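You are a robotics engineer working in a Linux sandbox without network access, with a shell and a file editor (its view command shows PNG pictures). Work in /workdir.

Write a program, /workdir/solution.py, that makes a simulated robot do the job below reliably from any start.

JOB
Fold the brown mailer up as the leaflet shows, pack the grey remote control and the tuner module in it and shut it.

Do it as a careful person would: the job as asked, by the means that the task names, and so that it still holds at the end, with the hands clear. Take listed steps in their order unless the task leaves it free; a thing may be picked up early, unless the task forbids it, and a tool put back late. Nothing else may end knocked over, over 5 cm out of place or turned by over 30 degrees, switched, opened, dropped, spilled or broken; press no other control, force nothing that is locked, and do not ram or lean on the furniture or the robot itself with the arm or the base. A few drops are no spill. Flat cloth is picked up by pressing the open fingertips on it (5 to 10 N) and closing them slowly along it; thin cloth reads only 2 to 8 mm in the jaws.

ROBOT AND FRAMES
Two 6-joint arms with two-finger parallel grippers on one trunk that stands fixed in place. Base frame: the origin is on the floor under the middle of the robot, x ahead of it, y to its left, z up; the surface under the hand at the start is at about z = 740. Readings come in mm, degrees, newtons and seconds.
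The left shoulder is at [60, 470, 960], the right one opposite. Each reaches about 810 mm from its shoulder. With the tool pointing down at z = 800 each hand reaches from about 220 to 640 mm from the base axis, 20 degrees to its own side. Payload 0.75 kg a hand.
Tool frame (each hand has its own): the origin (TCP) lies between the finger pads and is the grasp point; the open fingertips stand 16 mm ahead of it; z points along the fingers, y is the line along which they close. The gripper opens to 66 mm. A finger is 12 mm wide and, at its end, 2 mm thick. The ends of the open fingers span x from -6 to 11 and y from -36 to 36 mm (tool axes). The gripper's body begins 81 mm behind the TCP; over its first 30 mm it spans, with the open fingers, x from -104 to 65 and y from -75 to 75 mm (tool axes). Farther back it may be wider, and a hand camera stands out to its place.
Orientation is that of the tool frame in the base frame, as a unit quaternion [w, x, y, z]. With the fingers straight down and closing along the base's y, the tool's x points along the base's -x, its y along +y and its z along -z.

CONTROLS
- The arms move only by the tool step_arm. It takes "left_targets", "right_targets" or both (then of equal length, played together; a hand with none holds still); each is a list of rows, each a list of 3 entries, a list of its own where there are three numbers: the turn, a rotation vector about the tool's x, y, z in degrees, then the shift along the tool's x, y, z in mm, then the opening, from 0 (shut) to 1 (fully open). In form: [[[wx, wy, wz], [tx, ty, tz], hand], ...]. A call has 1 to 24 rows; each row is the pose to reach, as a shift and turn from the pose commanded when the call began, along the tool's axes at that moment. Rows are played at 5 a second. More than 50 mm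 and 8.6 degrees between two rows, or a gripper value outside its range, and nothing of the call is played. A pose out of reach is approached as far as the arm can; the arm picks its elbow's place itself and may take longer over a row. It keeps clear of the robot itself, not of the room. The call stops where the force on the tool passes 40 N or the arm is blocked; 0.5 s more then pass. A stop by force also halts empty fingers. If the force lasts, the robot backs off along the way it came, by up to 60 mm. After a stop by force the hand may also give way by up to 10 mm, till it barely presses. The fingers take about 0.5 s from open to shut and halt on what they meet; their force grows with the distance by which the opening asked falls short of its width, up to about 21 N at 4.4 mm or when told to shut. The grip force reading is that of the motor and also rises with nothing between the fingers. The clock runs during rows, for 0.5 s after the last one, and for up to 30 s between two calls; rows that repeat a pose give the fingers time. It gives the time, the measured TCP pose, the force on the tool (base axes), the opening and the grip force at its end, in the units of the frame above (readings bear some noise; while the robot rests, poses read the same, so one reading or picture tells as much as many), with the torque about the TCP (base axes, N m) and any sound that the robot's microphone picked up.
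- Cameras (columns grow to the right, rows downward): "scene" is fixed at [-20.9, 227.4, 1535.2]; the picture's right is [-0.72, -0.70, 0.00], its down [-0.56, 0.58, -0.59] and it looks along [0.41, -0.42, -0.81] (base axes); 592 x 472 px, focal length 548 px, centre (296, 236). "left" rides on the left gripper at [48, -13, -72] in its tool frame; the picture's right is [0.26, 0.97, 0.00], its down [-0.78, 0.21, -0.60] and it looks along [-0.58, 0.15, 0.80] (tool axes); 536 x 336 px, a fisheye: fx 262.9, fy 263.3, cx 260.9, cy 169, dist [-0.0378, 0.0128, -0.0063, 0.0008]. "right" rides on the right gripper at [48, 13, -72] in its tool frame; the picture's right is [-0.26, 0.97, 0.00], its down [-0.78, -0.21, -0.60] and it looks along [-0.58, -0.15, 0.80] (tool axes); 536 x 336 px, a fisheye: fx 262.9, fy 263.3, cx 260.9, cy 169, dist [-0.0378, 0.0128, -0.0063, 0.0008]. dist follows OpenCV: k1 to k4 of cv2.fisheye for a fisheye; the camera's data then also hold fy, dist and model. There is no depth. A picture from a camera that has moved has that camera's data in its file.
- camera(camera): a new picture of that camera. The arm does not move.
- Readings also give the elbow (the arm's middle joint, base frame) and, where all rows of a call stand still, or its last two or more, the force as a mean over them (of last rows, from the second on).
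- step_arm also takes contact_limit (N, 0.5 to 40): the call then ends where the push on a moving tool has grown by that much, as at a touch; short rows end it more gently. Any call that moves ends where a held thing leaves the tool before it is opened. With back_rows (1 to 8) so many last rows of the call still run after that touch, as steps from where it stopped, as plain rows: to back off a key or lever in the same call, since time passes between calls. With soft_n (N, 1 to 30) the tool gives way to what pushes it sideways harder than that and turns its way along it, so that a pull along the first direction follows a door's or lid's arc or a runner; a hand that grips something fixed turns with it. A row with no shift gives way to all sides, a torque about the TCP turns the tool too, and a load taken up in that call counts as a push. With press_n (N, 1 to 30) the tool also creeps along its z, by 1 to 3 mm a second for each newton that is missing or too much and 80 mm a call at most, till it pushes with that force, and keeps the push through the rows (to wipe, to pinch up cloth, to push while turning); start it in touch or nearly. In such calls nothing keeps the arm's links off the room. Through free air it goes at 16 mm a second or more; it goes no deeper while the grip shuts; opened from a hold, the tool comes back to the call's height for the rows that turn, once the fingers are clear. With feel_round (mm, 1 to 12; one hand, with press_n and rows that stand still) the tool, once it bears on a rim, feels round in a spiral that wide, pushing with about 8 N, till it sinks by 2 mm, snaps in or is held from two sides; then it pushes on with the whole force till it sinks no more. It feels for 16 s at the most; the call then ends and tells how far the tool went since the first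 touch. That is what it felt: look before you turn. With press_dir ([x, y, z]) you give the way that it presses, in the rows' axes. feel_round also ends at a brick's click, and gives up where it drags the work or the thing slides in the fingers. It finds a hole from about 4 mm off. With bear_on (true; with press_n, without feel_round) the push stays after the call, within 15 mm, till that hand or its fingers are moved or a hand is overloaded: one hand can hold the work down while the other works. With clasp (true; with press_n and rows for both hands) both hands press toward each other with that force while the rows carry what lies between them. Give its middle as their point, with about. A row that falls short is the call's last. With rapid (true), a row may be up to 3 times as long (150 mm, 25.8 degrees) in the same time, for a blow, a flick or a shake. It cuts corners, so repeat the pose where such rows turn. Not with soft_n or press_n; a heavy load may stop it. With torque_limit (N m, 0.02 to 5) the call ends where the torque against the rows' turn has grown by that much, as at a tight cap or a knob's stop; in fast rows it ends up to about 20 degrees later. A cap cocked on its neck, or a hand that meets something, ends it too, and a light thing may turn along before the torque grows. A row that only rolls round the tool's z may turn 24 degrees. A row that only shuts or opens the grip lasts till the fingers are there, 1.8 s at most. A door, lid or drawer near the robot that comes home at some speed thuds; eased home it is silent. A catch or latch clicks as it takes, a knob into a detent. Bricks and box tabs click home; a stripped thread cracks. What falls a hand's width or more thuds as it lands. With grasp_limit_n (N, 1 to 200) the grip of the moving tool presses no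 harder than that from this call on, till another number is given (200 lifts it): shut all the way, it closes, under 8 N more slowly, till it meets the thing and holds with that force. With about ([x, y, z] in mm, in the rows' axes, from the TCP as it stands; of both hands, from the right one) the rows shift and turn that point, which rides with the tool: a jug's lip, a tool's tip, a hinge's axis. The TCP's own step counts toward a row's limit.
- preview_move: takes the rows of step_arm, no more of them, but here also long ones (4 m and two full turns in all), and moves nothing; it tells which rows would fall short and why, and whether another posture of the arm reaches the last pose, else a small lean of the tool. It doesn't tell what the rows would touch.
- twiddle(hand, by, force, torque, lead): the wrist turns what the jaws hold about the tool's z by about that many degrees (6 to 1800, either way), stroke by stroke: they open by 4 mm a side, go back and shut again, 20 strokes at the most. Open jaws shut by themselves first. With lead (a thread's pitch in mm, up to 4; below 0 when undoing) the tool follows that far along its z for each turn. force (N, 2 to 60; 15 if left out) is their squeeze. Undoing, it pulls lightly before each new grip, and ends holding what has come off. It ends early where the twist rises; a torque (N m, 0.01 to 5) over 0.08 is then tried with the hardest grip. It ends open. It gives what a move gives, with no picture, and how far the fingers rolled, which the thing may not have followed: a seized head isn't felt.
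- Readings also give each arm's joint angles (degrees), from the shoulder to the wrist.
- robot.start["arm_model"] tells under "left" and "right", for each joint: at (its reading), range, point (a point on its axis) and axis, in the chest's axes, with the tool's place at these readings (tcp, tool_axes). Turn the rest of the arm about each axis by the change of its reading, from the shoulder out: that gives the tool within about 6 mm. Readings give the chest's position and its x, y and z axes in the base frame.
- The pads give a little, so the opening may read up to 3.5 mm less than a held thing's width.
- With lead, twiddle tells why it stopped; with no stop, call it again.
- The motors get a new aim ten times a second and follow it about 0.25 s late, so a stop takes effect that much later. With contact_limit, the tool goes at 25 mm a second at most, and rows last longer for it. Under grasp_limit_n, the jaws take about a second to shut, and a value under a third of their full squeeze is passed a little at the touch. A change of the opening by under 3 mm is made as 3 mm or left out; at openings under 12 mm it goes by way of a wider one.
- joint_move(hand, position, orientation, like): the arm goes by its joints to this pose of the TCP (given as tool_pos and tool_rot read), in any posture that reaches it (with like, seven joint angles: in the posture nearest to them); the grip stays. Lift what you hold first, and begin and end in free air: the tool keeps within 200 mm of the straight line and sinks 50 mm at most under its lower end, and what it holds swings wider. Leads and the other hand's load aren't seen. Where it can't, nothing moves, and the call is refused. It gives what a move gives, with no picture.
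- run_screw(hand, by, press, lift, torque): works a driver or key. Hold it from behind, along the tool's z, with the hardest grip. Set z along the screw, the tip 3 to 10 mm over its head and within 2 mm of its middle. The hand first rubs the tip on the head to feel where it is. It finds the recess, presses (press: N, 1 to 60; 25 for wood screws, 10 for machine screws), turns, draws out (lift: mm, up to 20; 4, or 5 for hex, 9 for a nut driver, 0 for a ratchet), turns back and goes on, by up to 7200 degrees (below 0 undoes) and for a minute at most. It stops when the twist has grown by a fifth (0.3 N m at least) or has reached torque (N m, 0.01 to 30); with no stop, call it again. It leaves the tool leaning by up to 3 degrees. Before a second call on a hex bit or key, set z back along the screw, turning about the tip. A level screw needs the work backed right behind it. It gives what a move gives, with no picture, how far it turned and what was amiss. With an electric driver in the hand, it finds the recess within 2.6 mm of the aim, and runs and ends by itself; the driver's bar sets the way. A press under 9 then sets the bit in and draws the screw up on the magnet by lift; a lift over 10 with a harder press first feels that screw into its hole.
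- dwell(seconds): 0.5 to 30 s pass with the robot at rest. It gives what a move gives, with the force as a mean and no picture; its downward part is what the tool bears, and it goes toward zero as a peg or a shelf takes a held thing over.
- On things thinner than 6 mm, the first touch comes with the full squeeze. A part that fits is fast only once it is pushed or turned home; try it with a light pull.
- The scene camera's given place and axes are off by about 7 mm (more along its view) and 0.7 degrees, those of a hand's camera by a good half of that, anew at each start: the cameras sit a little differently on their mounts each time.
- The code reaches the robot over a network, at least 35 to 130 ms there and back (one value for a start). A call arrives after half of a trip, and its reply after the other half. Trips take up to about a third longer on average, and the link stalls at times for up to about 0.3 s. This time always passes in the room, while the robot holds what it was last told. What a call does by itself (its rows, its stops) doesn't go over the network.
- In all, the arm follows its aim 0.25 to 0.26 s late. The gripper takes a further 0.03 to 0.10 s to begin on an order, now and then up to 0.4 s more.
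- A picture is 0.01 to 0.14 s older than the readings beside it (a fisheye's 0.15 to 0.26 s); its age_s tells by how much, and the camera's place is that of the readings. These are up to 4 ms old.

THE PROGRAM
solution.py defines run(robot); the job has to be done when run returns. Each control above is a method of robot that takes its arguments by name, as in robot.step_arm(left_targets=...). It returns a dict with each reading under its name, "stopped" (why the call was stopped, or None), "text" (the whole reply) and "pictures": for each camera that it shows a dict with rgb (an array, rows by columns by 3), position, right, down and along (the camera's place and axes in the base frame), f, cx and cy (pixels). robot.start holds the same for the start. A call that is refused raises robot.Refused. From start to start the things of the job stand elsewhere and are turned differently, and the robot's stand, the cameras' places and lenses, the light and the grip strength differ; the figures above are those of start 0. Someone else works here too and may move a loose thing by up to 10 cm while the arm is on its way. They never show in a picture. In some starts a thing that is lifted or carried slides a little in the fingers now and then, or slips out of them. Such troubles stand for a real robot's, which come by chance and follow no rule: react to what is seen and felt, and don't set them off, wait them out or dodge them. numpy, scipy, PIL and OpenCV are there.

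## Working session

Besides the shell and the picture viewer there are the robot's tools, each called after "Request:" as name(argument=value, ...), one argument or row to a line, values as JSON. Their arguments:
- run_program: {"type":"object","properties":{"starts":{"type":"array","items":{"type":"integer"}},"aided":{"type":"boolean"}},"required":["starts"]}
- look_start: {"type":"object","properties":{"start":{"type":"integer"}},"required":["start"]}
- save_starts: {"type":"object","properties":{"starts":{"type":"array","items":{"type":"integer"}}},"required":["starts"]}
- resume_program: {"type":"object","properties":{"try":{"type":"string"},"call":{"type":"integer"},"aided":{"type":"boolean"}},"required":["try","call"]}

Start 0 reads:
t: 0.0
left_tool_pos: [351.5, 10.5, 965.6]
left_tool_rot: [-0.005, 0.003, 1.0, 0.008]
left_ft_force: [1.3, -0.9, 0.5]
left_torque: [0.06, 0.04, 0.0]
left_grip_width: 66.0
left_grasp_force: 0.0
left_joint angles: [57.6, 43.4, 0.0, 41.2, 0.0, 96.5, 57.2]
left_elbow: [193.8, 259.1, 1137.0]
right_tool_pos: [362.9, -336.8, 1006.9]
right_tool_rot: [-0.006, -0.001, 1.0, -0.003]
right_ft_force: [0.3, -0.3, 0.0]
right_torque: [0.01, 0.04, -0.03]
right_grip_width: 66.0
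right_grasp_force: 0.0
right_joint angles: [23.7, -4.0, 0.0, 104.9, 0.0, 79.9, 23.6]
right_elbow: [94.9, -454.1, 1262.9]
chest position: [0.1, -0.1, 960.1]
chest axes: [[1.0, 0.0, 0.0], [0.0, 1.0, 0.0], [0.0, 0.0, 1.0]]
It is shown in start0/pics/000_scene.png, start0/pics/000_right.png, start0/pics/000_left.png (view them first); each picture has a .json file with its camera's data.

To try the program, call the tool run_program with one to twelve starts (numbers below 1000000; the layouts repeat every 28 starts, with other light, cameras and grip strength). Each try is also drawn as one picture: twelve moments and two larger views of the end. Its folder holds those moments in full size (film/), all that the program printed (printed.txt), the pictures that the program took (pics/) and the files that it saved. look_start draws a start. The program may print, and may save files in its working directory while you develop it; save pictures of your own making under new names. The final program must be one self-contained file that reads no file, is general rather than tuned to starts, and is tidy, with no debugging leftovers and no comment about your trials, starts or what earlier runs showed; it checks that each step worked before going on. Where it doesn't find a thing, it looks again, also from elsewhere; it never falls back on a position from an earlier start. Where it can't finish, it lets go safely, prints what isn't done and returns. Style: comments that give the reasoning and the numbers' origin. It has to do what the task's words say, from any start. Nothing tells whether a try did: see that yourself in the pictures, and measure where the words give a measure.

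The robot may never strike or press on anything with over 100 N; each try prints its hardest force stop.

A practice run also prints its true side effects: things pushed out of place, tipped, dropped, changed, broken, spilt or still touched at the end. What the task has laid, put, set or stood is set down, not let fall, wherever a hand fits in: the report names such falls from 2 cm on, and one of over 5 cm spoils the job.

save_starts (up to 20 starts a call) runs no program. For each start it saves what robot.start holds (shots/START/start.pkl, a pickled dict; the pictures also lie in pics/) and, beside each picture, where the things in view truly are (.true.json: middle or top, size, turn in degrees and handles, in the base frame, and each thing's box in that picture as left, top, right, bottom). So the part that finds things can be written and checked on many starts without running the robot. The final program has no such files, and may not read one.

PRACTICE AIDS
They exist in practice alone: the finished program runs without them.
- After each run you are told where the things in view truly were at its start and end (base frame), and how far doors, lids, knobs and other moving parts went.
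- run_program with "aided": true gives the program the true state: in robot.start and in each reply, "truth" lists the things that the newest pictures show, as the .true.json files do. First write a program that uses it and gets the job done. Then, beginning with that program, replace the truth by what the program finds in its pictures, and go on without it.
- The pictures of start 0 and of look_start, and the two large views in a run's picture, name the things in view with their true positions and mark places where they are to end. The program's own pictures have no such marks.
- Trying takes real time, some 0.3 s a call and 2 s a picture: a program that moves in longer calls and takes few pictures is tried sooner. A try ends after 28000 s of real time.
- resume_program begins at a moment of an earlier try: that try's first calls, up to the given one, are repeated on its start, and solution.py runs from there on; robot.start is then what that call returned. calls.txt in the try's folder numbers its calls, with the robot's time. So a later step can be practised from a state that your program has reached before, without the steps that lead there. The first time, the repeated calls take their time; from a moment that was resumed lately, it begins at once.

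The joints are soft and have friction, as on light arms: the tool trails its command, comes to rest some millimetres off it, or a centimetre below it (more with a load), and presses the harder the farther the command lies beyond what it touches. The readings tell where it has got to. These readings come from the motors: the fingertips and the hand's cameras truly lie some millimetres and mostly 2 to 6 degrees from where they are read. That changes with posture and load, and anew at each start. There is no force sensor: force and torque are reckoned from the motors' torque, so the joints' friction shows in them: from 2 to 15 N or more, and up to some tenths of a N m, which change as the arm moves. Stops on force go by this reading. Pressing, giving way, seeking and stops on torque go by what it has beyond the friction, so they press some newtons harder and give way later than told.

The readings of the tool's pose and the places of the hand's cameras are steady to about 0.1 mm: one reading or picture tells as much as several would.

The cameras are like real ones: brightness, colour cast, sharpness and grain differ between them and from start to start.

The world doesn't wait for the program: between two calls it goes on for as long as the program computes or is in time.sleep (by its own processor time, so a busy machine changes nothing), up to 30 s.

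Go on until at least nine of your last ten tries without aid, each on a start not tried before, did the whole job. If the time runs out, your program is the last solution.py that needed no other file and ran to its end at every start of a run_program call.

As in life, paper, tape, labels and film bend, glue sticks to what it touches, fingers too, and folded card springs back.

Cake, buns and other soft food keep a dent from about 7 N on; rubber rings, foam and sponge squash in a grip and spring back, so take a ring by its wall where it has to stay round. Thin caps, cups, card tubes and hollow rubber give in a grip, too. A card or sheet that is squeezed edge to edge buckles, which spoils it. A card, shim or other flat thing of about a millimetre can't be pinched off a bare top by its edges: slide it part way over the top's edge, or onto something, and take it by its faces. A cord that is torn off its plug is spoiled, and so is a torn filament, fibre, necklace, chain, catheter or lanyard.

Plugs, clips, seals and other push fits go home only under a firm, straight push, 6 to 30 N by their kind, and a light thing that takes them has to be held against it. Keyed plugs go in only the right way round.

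```bash
cd /workdir; ls -laR . | head -50; cat start0/pics/*.json; nproc; python3 -V
```

```text
.:
total 16
drwxr-xr-x  4 agent agent 4096 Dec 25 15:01 .
drwxr-xr-x 22 root  root  4096 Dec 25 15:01 ..
drwxr-xr-x  2 agent agent 4096 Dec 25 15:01 pics
drwxr-xr-x  3 agent agent 4096 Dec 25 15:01 start0

./pics:
total 8
drwxr-xr-x 2 agent agent 4096 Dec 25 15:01 .
drwxr-xr-x 4 agent agent 4096 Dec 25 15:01 ..

./start0:
total 12
drwxr-xr-x 3 agent agent 4096 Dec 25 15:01 .
drwxr-xr-x 4 agent agent 4096 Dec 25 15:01 ..
drwxr-xr-x 2 agent agent 4096 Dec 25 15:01 pics

./start0/pics:
total 1020
drwxr-xr-x 2 agent agent   4096 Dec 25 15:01 .
drwxr-xr-x 3 agent agent   4096 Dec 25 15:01 ..
-rw-r--r-- 1 agent agent    271 Jan  1  1970 000_left.json
-rw-r--r-- 1 agent agent 263099 Jan  1  1970 000_left.png
-rw-r--r-- 1 agent agent    276 Jan  1  1970 000_right.json
-rw-r--r-- 1 agent agent 273424 Jan  1  1970 000_right.png
-rw-r--r-- 1 agent agent    195 Jan  1  1970 000_scene.json
-rw-r--r-- 1 agent agent 481137 Jan  1  1970 000_scene.png
{"position": [304.0, -2.8, 1037.6], "right": [-0.2495, 0.9682, 0.0171], "down": [0.7821, 0.191, 0.5932], "along": [0.5711, 0.1614, -0.8048], "f": 262.9, "cx": 260.9, "cy": 169.0, "fy": 263.3, "dist": [-0.0378, 0.0128, -0.0063, 0.0008], "model": "fisheye", "age_s": 0.199}{"position": [315.1, -323.2, 1079.1], "right": [0.2558, 0.9667, -0.0075], "down": [0.7818, -0.2024, 0.5898], "along": [0.5687, -0.1567, -0.8076], "f": 262.9, "cx": 260.9, "cy": 169.0, "fy": 263.3, "dist": [-0.0378, 0.0128, -0.0063, 0.0008], "model": "fisheye", "age_s": 0.215}{"position": [-20.9, 227.4, 1535.2], "right": [-0.7161, -0.698, 0.0], "down": [-0.5634, 0.578, -0.5904], "along": [0.4121, -0.4228, -0.8071], "f": 547.6, "cx": 296.0, "cy": 236.0, "age_s": 0.032}2
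Python 3.13.15
```

View /workdir/start0/pics/000_scene.png

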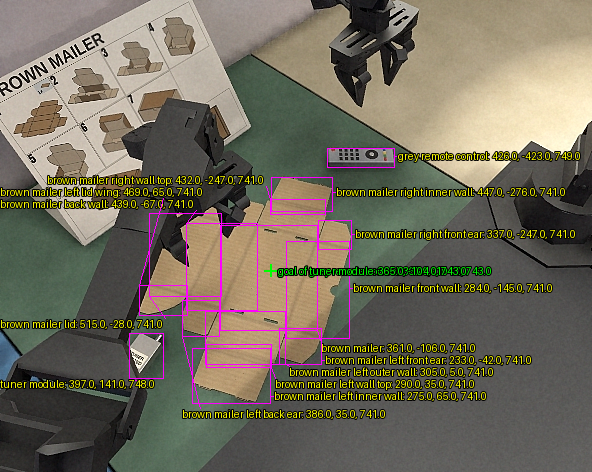

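View /workdir/start0/pics/000_left.png

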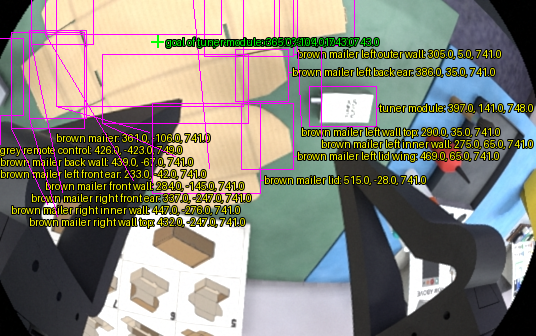

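View /workdir/start0/pics/000_right.png

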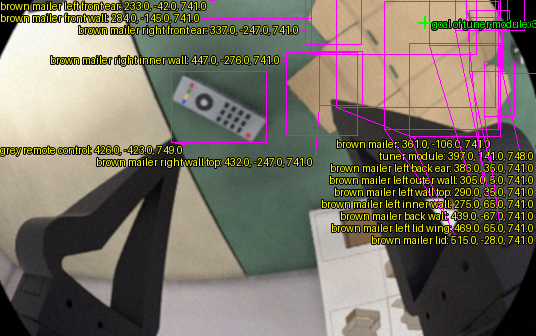

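Request:
save_starts(
  starts=[0,1,2,3,4,5,6,7,8,9,10,11,12,13,14,15,16,17,18,19],
)

```text
shots/0: start.pkl, pics/000_scene.true.json, pics/000_right.true.json, pics/000_left.true.json
shots/1: start.pkl, pics/000_scene.true.json, pics/000_right.true.json, pics/000_left.true.json
shots/2: start.pkl, pics/000_scene.true.json, pics/000_right.true.json, pics/000_left.true.json
shots/3: start.pkl, pics/000_scene.true.json, pics/000_right.true.json, pics/000_left.true.json
shots/4: start.pkl, pics/000_scene.true.json, pics/000_right.true.json, pics/000_left.true.json
shots/5: start.pkl, pics/000_scene.true.json, pics/000_right.true.json, pics/000_left.true.json
shots/6: start.pkl, pics/000_scene.true.json, pics/000_right.true.json, pics/000_left.true.json
shots/7: start.pkl, pics/000_scene.true.json, pics/000_right.true.json, pics/000_left.true.json
shots/8: start.pkl, pics/000_scene.true.json, pics/000_right.true.json, pics/000_left.true.json
shots/9: start.pkl, pics/000_scene.true.json, pics/000_right.true.json, pics/000_left.true.json
shots/10: start.pkl, pics/000_scene.true.json, pics/000_right.true.json, pics/000_left.true.json
shots/11: start.pkl, pics/000_scene.true.json, pics/000_right.true.json, pics/000_left.true.json
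shots/12: start.pkl, pics/000_scene.true.json, pics/000_right.true.json, pics/000_left.true.json
shots/13: start.pkl, pics/000_scene.true.json, pics/000_right.true.json, pics/000_left.true.json
shots/14: start.pkl, pics/000_scene.true.json, pics/000_right.true.json, pics/000_left.true.json
shots/15: start.pkl, pics/000_scene.true.json, pics/000_right.true.json, pics/000_left.true.json
shots/16: start.pkl, pics/000_scene.true.json, pics/000_right.true.json, pics/000_left.true.json
shots/17: start.pkl, pics/000_scene.true.json, pics/000_right.true.json, pics/000_left.true.json
shots/18: start.pkl, pics/000_scene.true.json, pics/000_right.true.json, pics/000_left.true.json
shots/19: start.pkl, pics/000_scene.true.json, pics/000_right.true.json, pics/000_left.true.json
```

```bash
cd /workdir; ls -R shots | head -30; cat shots/0/pics/*scene.true.json
```

```text
shots:
0
1
10
11
12
13
14
15
16
17
18
19
2
3
4
5
6
7
8
9

shots/0:
pics
start.pkl

shots/0/pics:
000_left.json
000_left.png
000_left.true.json
{"time_s": 0.0, "things": [{"name": "brown mailer", "centre": [361.0, -106.0, 741.0], "size": [186.0, 113.0, 3.0], "yaw": -63.0, "tilt": 0, "foot_top_z": [740.0, 743.0], "box": [220, 225, 317, 330]}, {"name": "grey remote control", "centre": [426.0, -423.0, 749.0], "size": [42.0, 132.0, 17.0], "yaw": -47.0, "tilt": 0, "foot_top_z": [740.0, 757.0], "box": [327, 148, 394, 167]}, {"name": "brown mailer inside", "top": [365.0, -104.0, 743.0], "size": [142.0, 86.0], "yaw": -63.0}, {"name": "tuner module", "centre": [397.0, 141.0, 748.0], "size": [40.0, 80.0, 17.0], "yaw": -163.0, "tilt": 0, "foot_top_z": [740.0, 757.0], "box": [129, 333, 163, 378]}, {"name": "brown mailer left back ear", "centre": [386.0, 35.0, 741.0], "handles": [[374.0, 51.0, 741.0]], "moves": "turns", "axis":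 [0.89, 0.45, 0.0], "pivot": [399.0, 14.0, 741.0], "now": 0.0, "shut_open": [90.0, 0.0], "box": [182, 300, 219, 336]}, {"name": "brown mailer left outer wall", "centre": [305.0, 5.0, 741.0], "moves": "turns", "axis": [0.89, 0.45, 0.0], "pivot": [319.0, -23.0, 741.0], "now": -0.0, "shut_open": [90.0, 0.0], "box": [205, 311, 285, 364]}, {"name": "brown mailer left wall top", "centre": [290.0, 35.0, 741.0], "moves": "turns", "axis": [0.89, 0.45, 0.0], "pivot": [292.0, 32.0, 741.0], "now": 0.0, "shut_open": [90.0, 0.0], "box": [206, 344, 271, 367]}, {"name": "brown mailer left inner wall", "centre": [275.0, 65.0, 741.0], "handles": [[265.0, 85.0, 741.0]], "moves": "turns", "axis": [0.89, 0.45, 0.0], "pivot": [289.0, 38.0, 741.0], "now": 0.0, "shut_open": [90.0, 0.0], "box": [192, 348, 270, 403]}, {"name": "brown mailer back wall", "centre": [439.0, -67.0, 741.0], "moves": "turns", "axis": [0.45, -0.89, 0.0], "pivot": [412.0, -80.0, 741.0], "now": -0.0, "shut_open": [90.0, 0.0], "box": [186, 223, 257, 310]}, {"name": "brown mailer left lid wing", "centre": [469.0, 65.0, 741.0], "handles": [[469.0, 90.0, 741.0]], "moves": "turns", "axis": [0.89, 0.45, 0.0], "pivot": [477.0, 44.0, 741.0], "now": 0.0, "shut_open": [90.0, 0.0], "box": [139, 285, 187, 315]}, {"name": "brown mailer left front ear", "centre": [233.0, -42.0, 741.0], "handles": [[228.0, -23.0, 741.0]], "moves": "turns", "axis": [0.89, 0.45, 0.0], "pivot": [242.0, -65.0, 741.0], "now": -0.0, "shut_open": [90.0, 0.0], "box": [279, 328, 321, 364]}, {"name": "brown mailer lid", "centre": [515.0, -28.0, 741.0], "moves": "turns", "axis": [0.45, -0.89, 0.0], "pivot": [466.0, -53.0, 741.0], "now": -0.0, "shut_open": [90.0, 0.0], "box": [149, 213, 221, 296]}, {"name": "brown mailer front wall", "centre": [284.0, -145.0, 741.0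], "moves": "turns", "axis": [-0.45, 0.89, 0.0], "pivot": [311.0, -131.0, 741.0], "now": 0.0, "shut_open": [90.0, 0.0], "box": [286, 241, 349, 338]}, {"name": "brown mailer right front ear", "centre": [337.0, -247.0, 741.0], "handles": [[349.0, -263.0, 741.0]], "moves": "turns", "axis": [-0.89, -0.45, 0.0], "pivot": [323.0, -226.0, 741.0], "now": -0.0, "shut_open": [90.0, 0.0], "box": [318, 220, 351, 249]}, {"name": "brown mailer right inner wall", "centre": [447.0, -276.0, 741.0], "handles": [[457.0, -296.0, 741.0]], "moves": "turns", "axis": [-0.89, -0.45, 0.0], "pivot": [434.0, -250.0, 741.0], "now": 0.0, "shut_open": [90.0, 0.0], "box": [271, 177, 332, 211]}, {"name": "brown mailer right wall top", "centre": [432.0, -247.0, 741.0], "moves": "turns", "axis": [-0.89, -0.45, 0.0], "pivot": [431.0, -244.0, 741.0], "now": 0.0, "shut_open": [90.0, 0.0], "box": [270, 199, 325, 214]}]}
```

```bash
cd /workdir; mkdir -p v; cat > tools.py <<'E'
import cv2, numpy as np, sys
def mosaic(paths, out, cols=2, scale=1.0):
    ims=[cv2.imread(p) if isinstance(p,str) else p for p in paths]
    ims=[cv2.resize(i,None,fx=scale,fy=scale,interpolation=cv2.INTER_CUBIC if scale>1 else cv2.INTER_AREA) for i in ims]
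    h=max(i.shape[0] for i in ims); w=max(i.shape[1] for i in ims)
    rows=(len(ims)+cols-1)//cols
    M=np.zeros((rows*h,cols*w,3),np.uint8)
    for k,i in enumerate(ims):
        M[(k//cols)*h:(k//cols)*h+i.shape[0],(k%cols)*w:(k%cols)*w+i.shape[1]]=i
    cv2.imwrite(out,M)
if __name__=='__main__':
    mosaic(sys.argv[4:],sys.argv[1],int(sys.argv[2]),float(sys.argv[3]))
E
python3 tools.py v/a.png 1 2.5 shots/0/pics/000_scene.png
python3 tools.py v/b.png 3 1 shots/{1,2,3,4,5,6,7,8,9}/pics/000_scene.png
python3 -c "
import pickle
d=pickle.load(open('shots/0/start.pkl','rb'))
for k,v in d.items():
    if k!='pictures': print(k,':',v)
print({k:list(v.keys()) for k,v in d['pictures'].items()})
"
```

```text
stopped : None
text : t: 0.0
left_tool_pos: [351.5, 10.5, 965.6]
left_tool_rot: [-0.005, 0.003, 1.0, 0.008]
left_ft_force: [1.3, -0.9, 0.5]
left_torque: [0.06, 0.04, 0.0]
left_grip_width: 66.0
left_grasp_force: 0.0
left_joint angles: [57.6, 43.4, 0.0, 41.2, 0.0, 96.5, 57.2]
left_elbow: [193.8, 259.1, 1137.0]
right_tool_pos: [362.9, -336.8, 1006.9]
right_tool_rot: [-0.006, -0.001, 1.0, -0.003]
right_ft_force: [0.3, -0.3, 0.0]
right_torque: [0.01, 0.04, -0.03]
right_grip_width: 66.0
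right_grasp_force: 0.0
right_joint angles: [23.7, -4.0, 0.0, 104.9, 0.0, 79.9, 23.6]
right_elbow: [94.9, -454.1, 1262.9]
chest position: [0.1, -0.1, 960.1]
chest axes: [[1.0, 0.0, 0.0], [0.0, 1.0, 0.0], [0.0, 0.0, 1.0]]
t : 0.0
left_tool_pos : [351.5, 10.5, 965.6]
left_tool_rot : [-0.005, 0.003, 1.0, 0.008]
left_ft_force : [1.3, -0.9, 0.5]
left_torque : [0.06, 0.04, 0.0]
left_grip_width : 66.0
left_grasp_force : 0.0
left_joint angles : [57.6, 43.4, 0.0, 41.2, 0.0, 96.5, 57.2]
left_elbow : [193.8, 259.1, 1137.0]
right_tool_pos : [362.9, -336.8, 1006.9]
right_tool_rot : [-0.006, -0.001, 1.0, -0.003]
right_ft_force : [0.3, -0.3, 0.0]
right_torque : [0.01, 0.04, -0.03]
right_grip_width : 66.0
right_grasp_force : 0.0
right_joint angles : [23.7, -4.0, 0.0, 104.9, 0.0, 79.9, 23.6]
right_elbow : [94.9, -454.1, 1262.9]
chest position : [0.1, -0.1, 960.1]
chest axes : [[1.0, 0.0, 0.0], [0.0, 1.0, 0.0], [0.0, 0.0, 1.0]]
arm_model : {'left': {'at': [57.59, 43.39, 0.0, 41.22, 0.04, 96.48, 57.25], 'range': [[-175.0, 175.0], [-104.0, 70.0], [0.0, 0.0], [2.0, 178.0], [-175.0, 175.0], [-105.0, 126.0], [-175.0, 175.0]], 'point': [[60.0, 470.0, -48.0], [60.0, 470.0, 0.0], [60.0, 470.0, 0.0], [193.6, 259.5, 177.1], [300.3, 91.4, 195.9], [353.7, 7.3, 205.3], [352.6, 9.0, 100.5]], 'axis': [[0.0, 0.0, -1.0], [0.8443, 0.5359, 0.0], [0.0, 0.0, 0.0], [0.8443, 0.5359, 0.0], [-0.5335, 0.8406, -0.0939], [0.8443, 0.5359, -0.0006], [0.0108, -0.0158, 0.9998]], 'slides': [False, False, False, False, False, False, False], 'tcp': [351.6, 10.5, 5.5], 'tool_axes': [[-0.9999, 0.0052, 0.0101], [0.0054, 0.9999, 0.0158], [-0.01, 0.0158, -0.9998]]}, 'right': {'at': [23.72, -3.96, 0.0, 104.85, 0.05, 79.87, 23.6], 'range': [[-175.0, 175.0], [-104.0, 70.0], [0.0, 0.0], [2.0, 178.0], [-175.0, 175.0], [-105.0, 126.0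], [-175.0, 175.0]], 'point': [[60.0, -470.0, -48.0], [60.0, -470.0, 0.0], [60.0, -470.0, 0.0], [95.4, -454.4, 303.4], [275.2, -375.4, 265.6], [365.1, -335.9, 246.7], [363.8, -336.4, 142.0]], 'axis': [[0.0, 0.0, 1.0], [-0.4023, 0.9155, 0.0], [0.0, 0.0, 0.0], [-0.4023, 0.9155, 0.0], [0.899, 0.3951, -0.189], [-0.4022, 0.9156, 0.0008], [-0.0125, -0.0047, -0.9999]], 'slides': [False, False, False, False, False, False, False], 'tcp': [362.7, -336.8, 47.0], 'tool_axes': [[-0.9999, -0.0012, 0.0118], [-0.0013, 1.0, -0.0046], [-0.0117, -0.0047, -0.9999]]}}
{'scene': ['position', 'right', 'down', 'along', 'f', 'cx', 'cy', 'age_s', 'rgb'], 'right': ['position', 'right', 'down', 'along', 'f', 'cx', 'cy', 'fy', 'dist', 'model', 'age_s', 'rgb'], 'left': ['position', 'right', 'down', 'along', 'f', 'cx', 'cy', 'fy', 'dist', 'model', 'age_s', 'rgb']}
```

View /workdir/v/a.png

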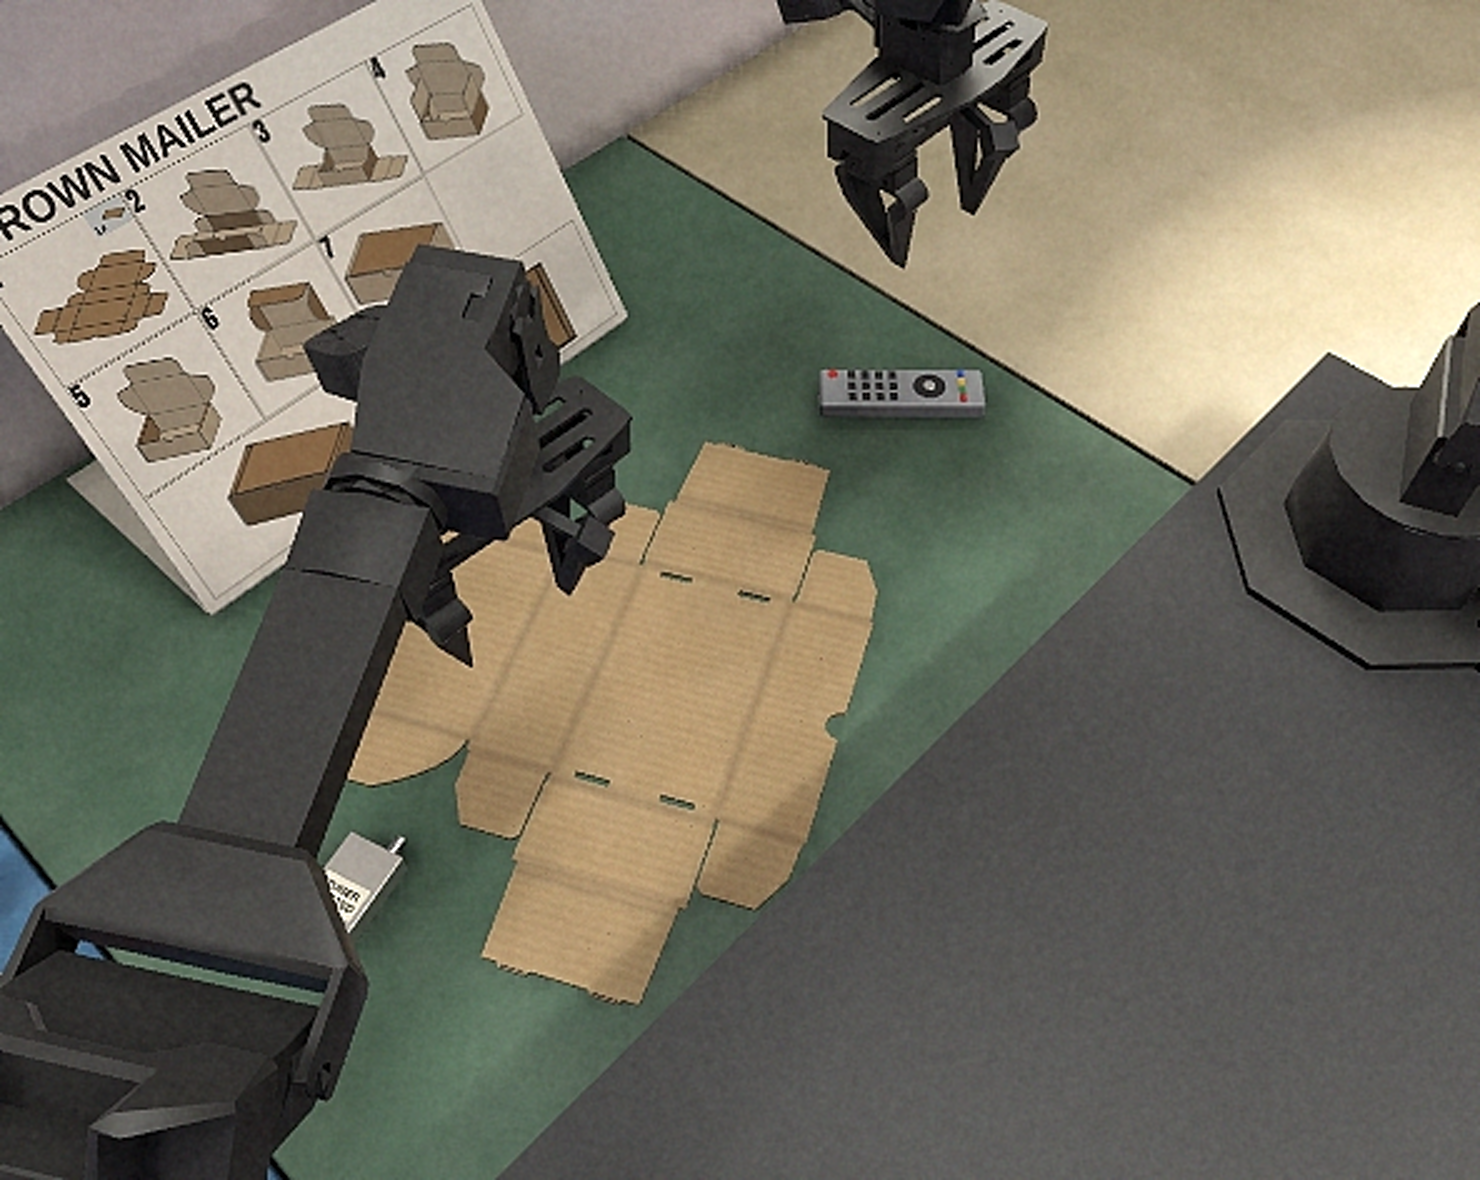

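View /workdir/v/b.png

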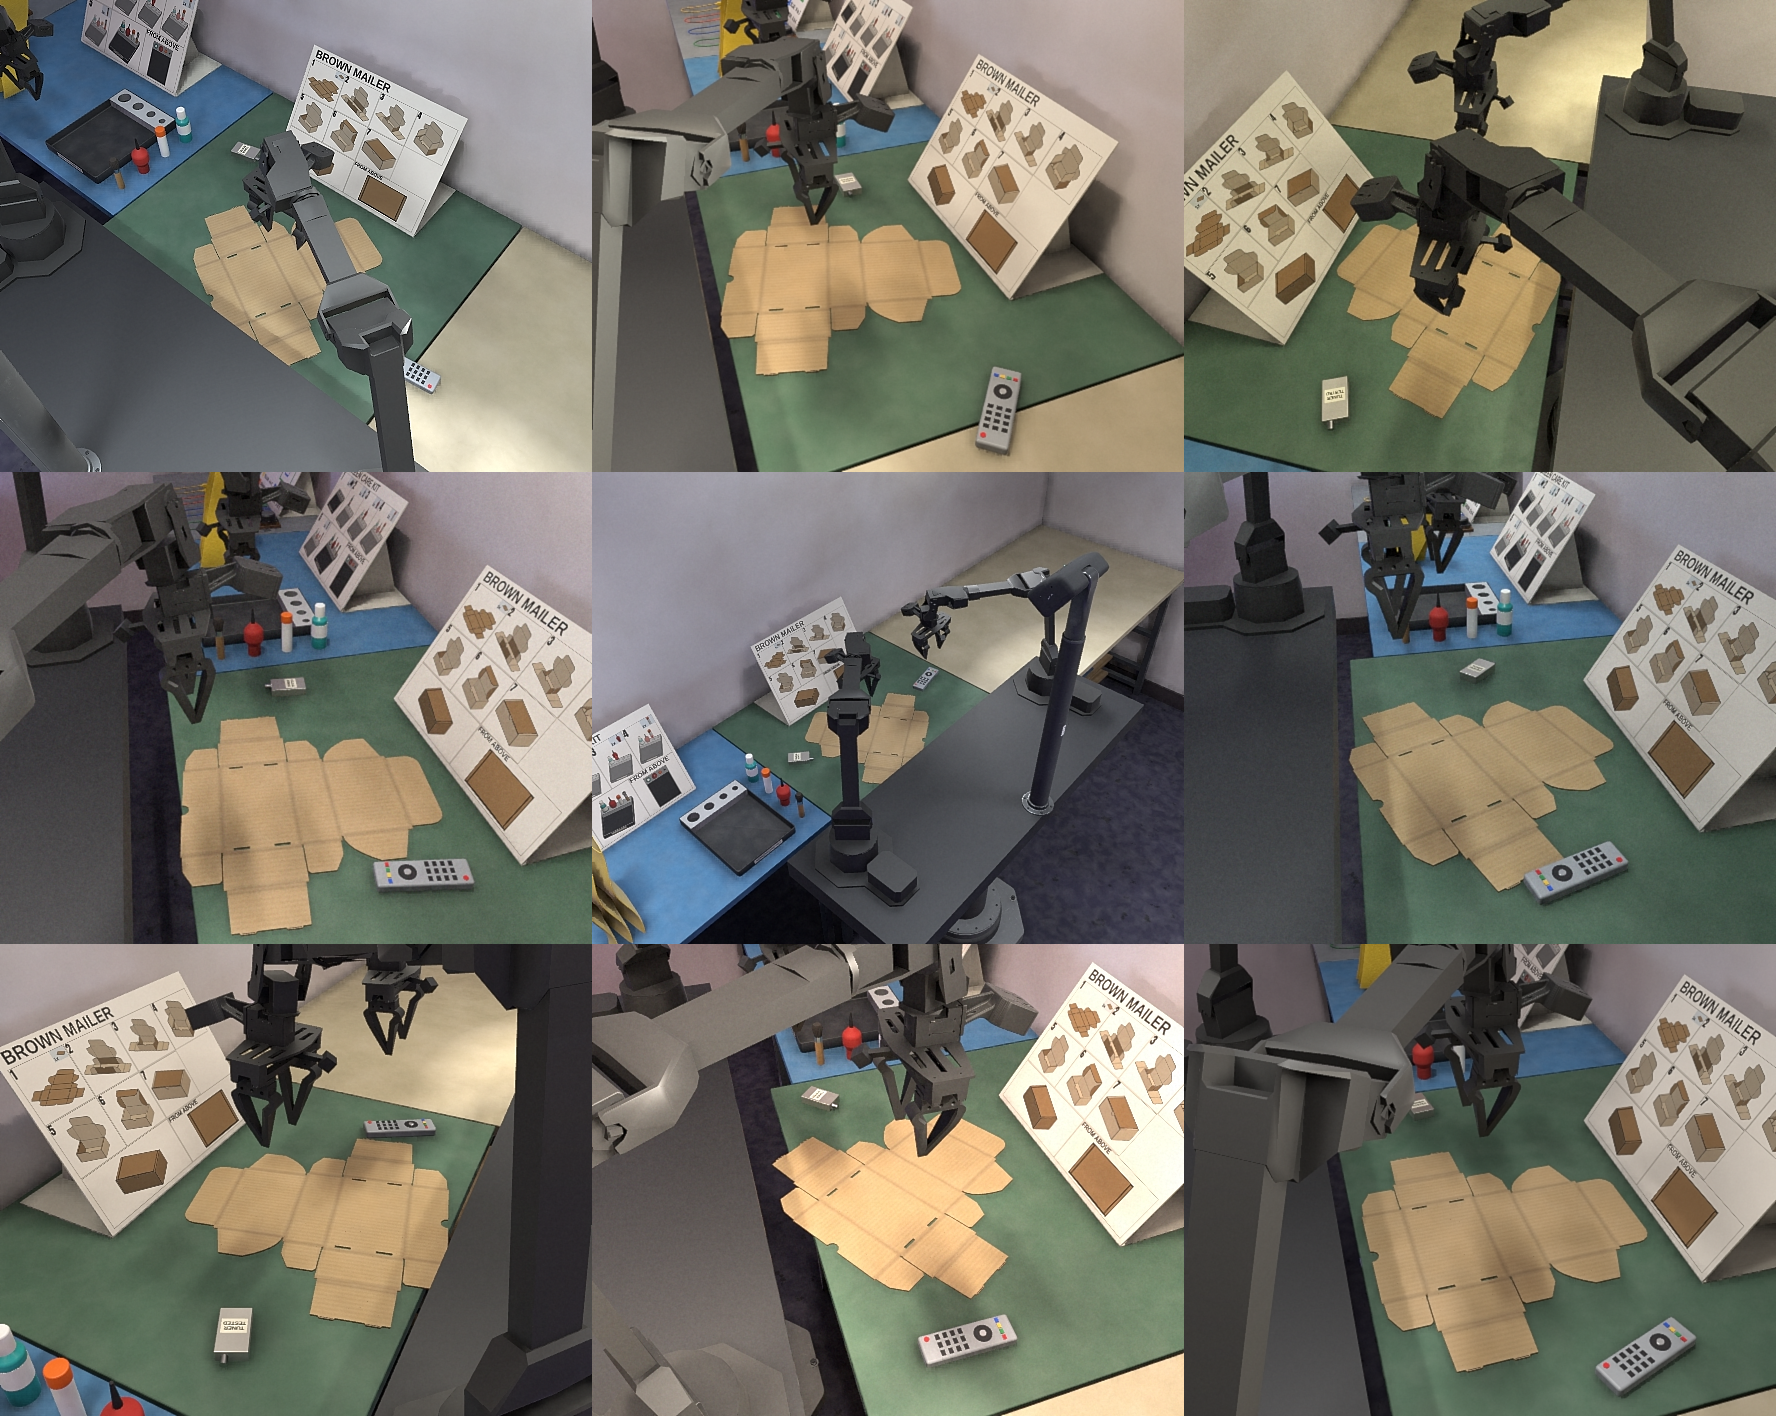

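Request:
save_starts(
  starts=[20,21,22,23,24,25,26,27,28,29,30,31,32,33,34,35,36,37,38,39],
)

```text
shots/20: start.pkl, pics/000_scene.true.json, pics/000_right.true.json, pics/000_left.true.json
shots/21: start.pkl, pics/000_scene.true.json, pics/000_right.true.json, pics/000_left.true.json
shots/22: start.pkl, pics/000_scene.true.json, pics/000_right.true.json, pics/000_left.true.json
shots/23: start.pkl, pics/000_scene.true.json, pics/000_right.true.json, pics/000_left.true.json
shots/24: start.pkl, pics/000_scene.true.json, pics/000_right.true.json, pics/000_left.true.json
shots/25: start.pkl, pics/000_scene.true.json, pics/000_right.true.json, pics/000_left.true.json
shots/26: start.pkl, pics/000_scene.true.json, pics/000_right.true.json, pics/000_left.true.json
shots/27: start.pkl, pics/000_scene.true.json, pics/000_right.true.json, pics/000_left.true.json
shots/28: start.pkl, pics/000_scene.true.json, pics/000_right.true.json, pics/000_left.true.json
shots/29: start.pkl, pics/000_scene.true.json, pics/000_right.true.json, pics/000_left.true.json
shots/30: start.pkl, pics/000_scene.true.json, pics/000_right.true.json, pics/000_left.true.json
shots/31: start.pkl, pics/000_scene.true.json, pics/000_right.true.json, pics/000_left.true.json
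shots/32: start.pkl, pics/000_scene.true.json, pics/000_right.true.json, pics/000_left.true.json
shots/33: start.pkl, pics/000_scene.true.json, pics/000_right.true.json, pics/000_left.true.json
shots/34: start.pkl, pics/000_scene.true.json, pics/000_right.true.json, pics/000_left.true.json
shots/35: start.pkl, pics/000_scene.true.json, pics/000_right.true.json, pics/000_left.true.json
shots/36: start.pkl, pics/000_scene.true.json, pics/000_right.true.json, pics/000_left.true.json
shots/37: start.pkl, pics/000_scene.true.json, pics/000_right.true.json, pics/000_left.true.json
shots/38: start.pkl, pics/000_scene.true.json, pics/000_right.true.json, pics/000_left.true.json
shots/39: start.pkl, pics/000_scene.true.json, pics/000_right.true.json, pics/000_left.true.json
```

```bash
cd /workdir; python3 - <<'E'
import json,glob,pickle,numpy as np
names=set()
for s in range(40):
    T={}
    for f in glob.glob(f'shots/{s}/pics/*.true.json'):
        for t in json.load(open(f))['things']: T[t['name']]=t
    names|=set(T)
    d=pickle.load(open(f'shots/{s}/start.pkl','rb'))
    g=lambda n:(T[n]['centre'][:2],T[n]['yaw'],T[n]['size']) if n in T else None
    print(s,g('brown mailer'),T['brown mailer']['foot_top_z'],'R',g('grey remote control'),'T',g('tuner module'),d['left_tool_pos'],d['right_tool_pos'],d['chest position'][2])
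print(names)
E
```

```text
0 ([361.0, -106.0], -63.0, [186.0, 113.0, 3.0]) [740.0, 743.0] R ([426.0, -423.0], -47.0, [42.0, 132.0, 17.0]) T ([397.0, 141.0], -163.0, [40.0, 80.0, 17.0]) [351.5, 10.5, 965.6] [362.9, -336.8, 1006.9] 960.1
1 ([330.0, 71.0], -116.0, [186.0, 113.0, 3.0]) [740.0, 743.0] R ([354.0, -310.0], -173.0, [42.0, 132.0, 17.0]) T ([609.0, 355.0], -167.0, [40.0, 80.0, 17.0]) [289.1, 748.8, 961.7] [282.9, -56.2, 1062.0] 960.1
2 ([333.0, 73.0], -105.0, [186.0, 113.0, 3.0]) [740.0, 743.0] R ([523.0, -306.0], 141.0, [42.0, 132.0, 17.0]) T ([509.0, 319.0], 180.0, [40.0, 80.0, 17.0]) [357.8, 215.5, 1062.3] [345.4, -68.5, 976.4] 959.7
3 ([341.0, 79.0], -105.0, [186.0, 113.0, 3.0]) [740.0, 743.0] R ([311.0, -274.0], -155.0, [42.0, 132.0, 17.0]) T ([520.0, 322.0], 24.0, [40.0, 80.0, 17.0]) [337.6, 246.5, 1023.7] [395.3, -129.0, 972.8] 960.0
4 ([367.0, 23.0], -96.0, [186.0, 113.0, 3.0]) [740.0, 743.0] R ([560.0, -171.0], -102.0, [42.0, 132.0, 17.0]) T ([483.0, 320.0], 82.0, [40.0, 80.0, 17.0]) [394.8, 269.3, 1022.9] [277.2, -75.8, 1036.2] 960.1
5 ([357.0, -5.0], -59.0, [186.0, 113.0, 3.0]) [740.0, 743.0] R ([460.0, -317.0], 11.0, [42.0, 132.0, 17.0]) T ([500.0, 271.0], 139.0, [40.0, 80.0, 17.0]) [317.2, 155.3, 1033.5] [313.8, -159.9, 1032.0] 960.2
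6 ([336.0, -3.0], -71.0, [186.0, 113.0, 3.0]) [740.0, 743.0] R ([463.0, -222.0], -77.0, [42.0, 132.0, 17.0]) T ([455.0, 307.0], -47.0, [40.0, 80.0, 17.0]) [365.4, 202.3, 1017.0] [263.4, -117.1, 1070.3] 959.9
7 ([319.0, 57.0], -76.0, [186.0, 113.0, 3.0]) [740.0, 743.0] R ([361.0, -206.0], -60.0, [42.0, 132.0, 17.0]) T ([379.0, 362.0], 26.0, [40.0, 80.0, 17.0]) [388.9, 215.1, 967.4] [346.6, -63.8, 979.9] 960.1
8 ([372.0, -133.0], -59.0, [186.0, 113.0, 3.0]) [740.0, 743.0] R ([409.0, -410.0], 88.0, [42.0, 132.0, 17.0]) T ([347.0, 184.0], -135.0, [40.0, 80.0, 17.0]) [287.6, 11.6, 1053.3] [352.2, -313.9, 1073.1] 960.1
9 ([333.0, 26.0], -90.0, [186.0, 113.0, 3.0]) [740.0, 743.0] R ([506.0, -238.0], 109.0, [42.0, 132.0, 17.0]) T ([360.0, 407.0], 8.0, [40.0, 80.0, 17.0]) [373.6, 186.0, 1021.1] [346.5, -66.2, 1018.6] 960.1
10 ([372.0, -4.0], -90.0, [186.0, 113.0, 3.0]) [740.0, 743.0] R ([371.0, -353.0], 87.0, [42.0, 132.0, 17.0]) T ([395.0, 300.0], 51.0, [40.0, 80.0, 17.0]) [268.0, 110.0, 1069.4] [325.3, -137.5, 1059.1] 960.0
11 ([340.0, 21.0], -67.0, [186.0, 113.0, 3.0]) [740.0, 743.0] R ([476.0, -299.0], 159.0, [42.0, 132.0, 17.0]) T ([535.0, 278.0], 138.0, [40.0, 80.0, 17.0]) [319.1, 722.7, 1006.8] [332.4, -117.7, 1038.2] 959.9
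12 ([354.0, -31.0], -109.0, [186.0, 113.0, 3.0]) [740.0, 743.0] R ([353.0, -326.0], -74.0, [42.0, 132.0, 17.0]) T ([350.0, 244.0], -54.0, [40.0, 80.0, 17.0]) [281.4, 62.1, 1047.5] [433.7, -291.8, 967.7] 959.9
13 ([349.0, -31.0], -90.0, [186.0, 113.0, 3.0]) [740.0, 743.0] R ([447.0, -281.0], 134.0, [42.0, 132.0, 17.0]) T ([579.0, 234.0], -170.0, [40.0, 80.0, 17.0]) [418.5, 764.7, 995.6] [375.8, -179.9, 999.8] 959.9
14 ([330.0, 7.0], -72.0, [186.0, 113.0, 3.0]) [740.0, 743.0] R ([467.0, -293.0], -180.0, [42.0, 132.0, 17.0]) T ([473.0, 278.0], -141.0, [40.0, 80.0, 17.0]) [332.2, 118.3, 1000.2] [318.1, -153.8, 1062.2] 960.0
15 ([327.0, -54.0], -61.0, [186.0, 113.0, 3.0]) [740.0, 743.0] R ([447.0, -406.0], -172.0, [42.0, 132.0, 17.0]) T ([463.0, 268.0], -93.0, [40.0, 80.0, 17.0]) [277.0, 82.2, 1065.6] [315.6, -158.3, 1067.0] 959.9
16 ([347.0, -30.0], -86.0, [186.0, 113.0, 3.0]) [740.0, 743.0] R ([384.0, -312.0], 68.0, [42.0, 132.0, 17.0]) T ([364.0, 293.0], 118.0, [40.0, 80.0, 17.0]) [375.6, 180.3, 972.9] [322.9, -141.2, 1061.9] 960.0
17 ([354.0, -12.0], -89.0, [186.0, 113.0, 3.0]) [740.0, 743.0] R ([323.0, -406.0], -30.0, [42.0, 132.0, 17.0]) T ([577.0, 223.0], -29.0, [40.0, 80.0, 17.0]) [349.9, 684.5, 956.9] [421.7, -288.5, 992.4] 960.0
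18 ([395.0, -142.0], -91.0, [186.0, 113.0, 3.0]) [740.0, 743.0] R ([502.0, -474.0], -29.0, [42.0, 132.0, 17.0]) T ([518.0, 158.0], 179.0, [40.0, 80.0, 17.0]) [287.2, -2.2, 944.1] [338.0, -286.7, 980.0] 960.0
19 ([332.0, -49.0], -109.0, [186.0, 113.0, 3.0]) [740.0, 743.0] R ([504.0, -293.0], 107.0, [42.0, 132.0, 17.0]) T ([378.0, 244.0], 178.0, [40.0, 80.0, 17.0]) [338.8, 97.9, 1006.5] [310.5, -167.7, 1059.7] 959.8
20 ([378.0, -158.0], -57.0, [186.0, 113.0, 3.0]) [740.0, 743.0] R ([566.0, -400.0], 11.0, [42.0, 132.0, 17.0]) T ([533.0, 161.0], 36.0, [40.0, 80.0, 17.0]) [346.6, 62.9, 999.5] [403.4, -401.8, 970.1] 960.0
21 ([350.0, 24.0], -71.0, [186.0, 113.0, 3.0]) [740.0, 743.0] R ([460.0, -251.0], -175.0, [42.0, 132.0, 17.0]) T ([499.0, 290.0], -105.0, [40.0, 80.0, 17.0]) [379.1, 233.0, 1013.1] [380.0, -171.4, 991.0] 960.0
22 ([359.0, 17.0], -90.0, [186.0, 113.0, 3.0]) [740.0, 743.0] R ([557.0, -242.0], 47.0, [42.0, 132.0, 17.0]) T ([488.0, 243.0], 155.0, [40.0, 80.0, 17.0]) [369.1, 194.3, 995.3] [377.6, -177.8, 997.6] 959.9
23 ([363.0, 8.0], -93.0, [186.0, 113.0, 3.0]) [740.0, 743.0] R ([320.0, -305.0], 74.0, [42.0, 132.0, 17.0]) T ([341.0, 328.0], 125.0, [40.0, 80.0, 17.0]) [363.7, 204.7, 992.0] [330.8, -122.2, 1036.4] 959.8
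24 ([350.0, -128.0], -67.0, [186.0, 113.0, 3.0]) [740.0, 743.0] R ([484.0, -343.0], 114.0, [42.0, 132.0, 17.0]) T ([566.0, 190.0], 25.0, [40.0, 80.0, 17.0]) [378.5, 643.7, 1038.5] [440.9, -295.0, 1025.5] 959.9
25 ([335.0, -102.0], -50.0, [186.0, 113.0, 3.0]) [740.0, 743.0] R ([503.0, -306.0], 152.0, [42.0, 132.0, 17.0]) T ([361.0, 227.0], 34.0, [40.0, 80.0, 17.0]) [350.2, 37.6, 1022.5] [371.0, -314.7, 1044.8] 960.0
26 ([353.0, 32.0], -97.0, [186.0, 113.0, 3.0]) [740.0, 743.0] R ([506.0, -212.0], 44.0, [42.0, 132.0, 17.0]) T ([545.0, 254.0], 46.0, [40.0, 80.0, 17.0]) [266.9, 109.9, 1072.7] [324.5, -137.3, 1017.0] 959.9
27 ([352.0, -115.0], -65.0, [186.0, 113.0, 3.0]) [740.0, 743.0] R ([347.0, -419.0], -129.0, [42.0, 132.0, 17.0]) T ([386.0, 183.0], -13.0, [40.0, 80.0, 17.0]) [351.3, 21.9, 994.7] [453.1, -358.2, 996.1] 960.0
28 ([361.0, -106.0], -63.0, [186.0, 113.0, 3.0]) [740.0, 743.0] R ([426.0, -423.0], -47.0, [42.0, 132.0, 17.0]) T ([397.0, 141.0], -163.0, [40.0, 80.0, 17.0]) [283.4, 54.1, 1071.6] [351.2, -281.8, 1005.0] 960.1
29 ([330.0, 71.0], -116.0, [186.0, 113.0, 3.0]) [740.0, 743.0] R ([354.0, -310.0], -173.0, [42.0, 132.0, 17.0]) T ([609.0, 355.0], -167.0, [40.0, 80.0, 17.0]) [289.4, 749.5, 989.4] [340.1, -92.8, 1015.3] 960.1
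30 ([333.0, 73.0], -105.0, [186.0, 113.0, 3.0]) [740.0, 743.0] R ([523.0, -306.0], 141.0, [42.0, 132.0, 17.0]) T ([510.0, 319.0], 180.0, [40.0, 80.0, 17.0]) [355.4, 218.7, 997.6] [398.7, -119.0, 968.3] 959.9
31 ([341.0, 79.0], -105.0, [186.0, 113.0, 3.0]) [740.0, 743.0] R ([311.0, -274.0], -155.0, [42.0, 132.0, 17.0]) T ([520.0, 322.0], 24.0, [40.0, 80.0, 17.0]) [412.2, 296.6, 984.6] [338.3, -97.4, 1034.8] 959.9
32 ([367.0, 23.0], -96.0, [186.0, 113.0, 3.0]) [740.0, 743.0] R ([560.0, -171.0], -102.0, [42.0, 132.0, 17.0]) T ([483.0, 320.0], 82.0, [40.0, 80.0, 17.0]) [361.4, 208.6, 1049.4] [330.5, -120.6, 1037.5] 960.0
33 ([357.0, -5.0], -59.0, [186.0, 113.0, 3.0]) [740.0, 743.0] R ([460.0, -317.0], 11.0, [42.0, 132.0, 17.0]) T ([500.0, 271.0], 139.0, [40.0, 80.0, 17.0]) [327.9, 130.0, 1012.8] [373.4, -183.8, 1009.2] 960.1
34 ([336.0, -3.0], -71.0, [186.0, 113.0, 3.0]) [740.0, 743.0] R ([463.0, -222.0], -77.0, [42.0, 132.0, 17.0]) T ([454.0, 307.0], -47.0, [40.0, 80.0, 17.0]) [370.2, 192.4, 971.0] [334.8, -109.0, 1037.8] 960.1
35 ([319.0, 57.0], -76.0, [186.0, 113.0, 3.0]) [740.0, 743.0] R ([361.0, -206.0], -60.0, [42.0, 132.0, 17.0]) T ([379.0, 362.0], 26.0, [40.0, 80.0, 17.0]) [459.6, 307.5, 1001.1] [277.0, -80.3, 1058.7] 960.1
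36 ([372.0, -133.0], -59.0, [186.0, 113.0, 3.0]) [740.0, 743.0] R ([409.0, -410.0], 88.0, [42.0, 132.0, 17.0]) T ([347.0, 184.0], -135.0, [40.0, 80.0, 17.0]) [352.4, 6.6, 1007.9] [419.6, -345.3, 1057.7] 960.1
37 ([333.0, 26.0], -90.0, [186.0, 113.0, 3.0]) [740.0, 743.0] R ([506.0, -238.0], 109.0, [42.0, 132.0, 17.0]) T ([360.0, 407.0], 8.0, [40.0, 80.0, 17.0]) [370.1, 193.3, 994.7] [338.4, -99.7, 1025.2] 960.1
38 ([372.0, -4.0], -90.0, [186.0, 113.0, 3.0]) [740.0, 743.0] R ([371.0, -353.0], 87.0, [42.0, 132.0, 17.0]) T ([395.0, 300.0], 51.0, [40.0, 80.0, 17.0]) [335.6, 110.0, 1021.7] [265.2, -115.3, 1067.9] 959.8
39 ([340.0, 21.0], -67.0, [186.0, 113.0, 3.0]) [740.0, 743.0] R ([476.0, -299.0], 159.0, [42.0, 132.0, 17.0]) T ([535.0, 278.0], 138.0, [40.0, 80.0, 17.0]) [364.0, 204.3, 1044.3] [390.5, -144.3, 972.0] 959.9
{'air blower', 'brown mailer right inner wall', 'caddy', 'grey remote control', 'brown mailer left lid wing', 'brown mailer', 'brown mailer left wall top', 'brown mailer inside', 'brown mailer right back ear', 'brown mailer lid', 'brown mailer right outer wall', 'brown mailer back wall', 'swab tube', 'brown mailer left back ear', 'tuner module', 'lens brush', 'brown mailer front wall', 'brown mailer right lid wing', 'brown mailer right front ear', 'brown mailer right wall top', 'screen cleaner', 'leaflet', 'brown mailer left front ear', 'brown mailer tuck flap', 'brown mailer left outer wall', 'brown mailer left inner wall'}
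```

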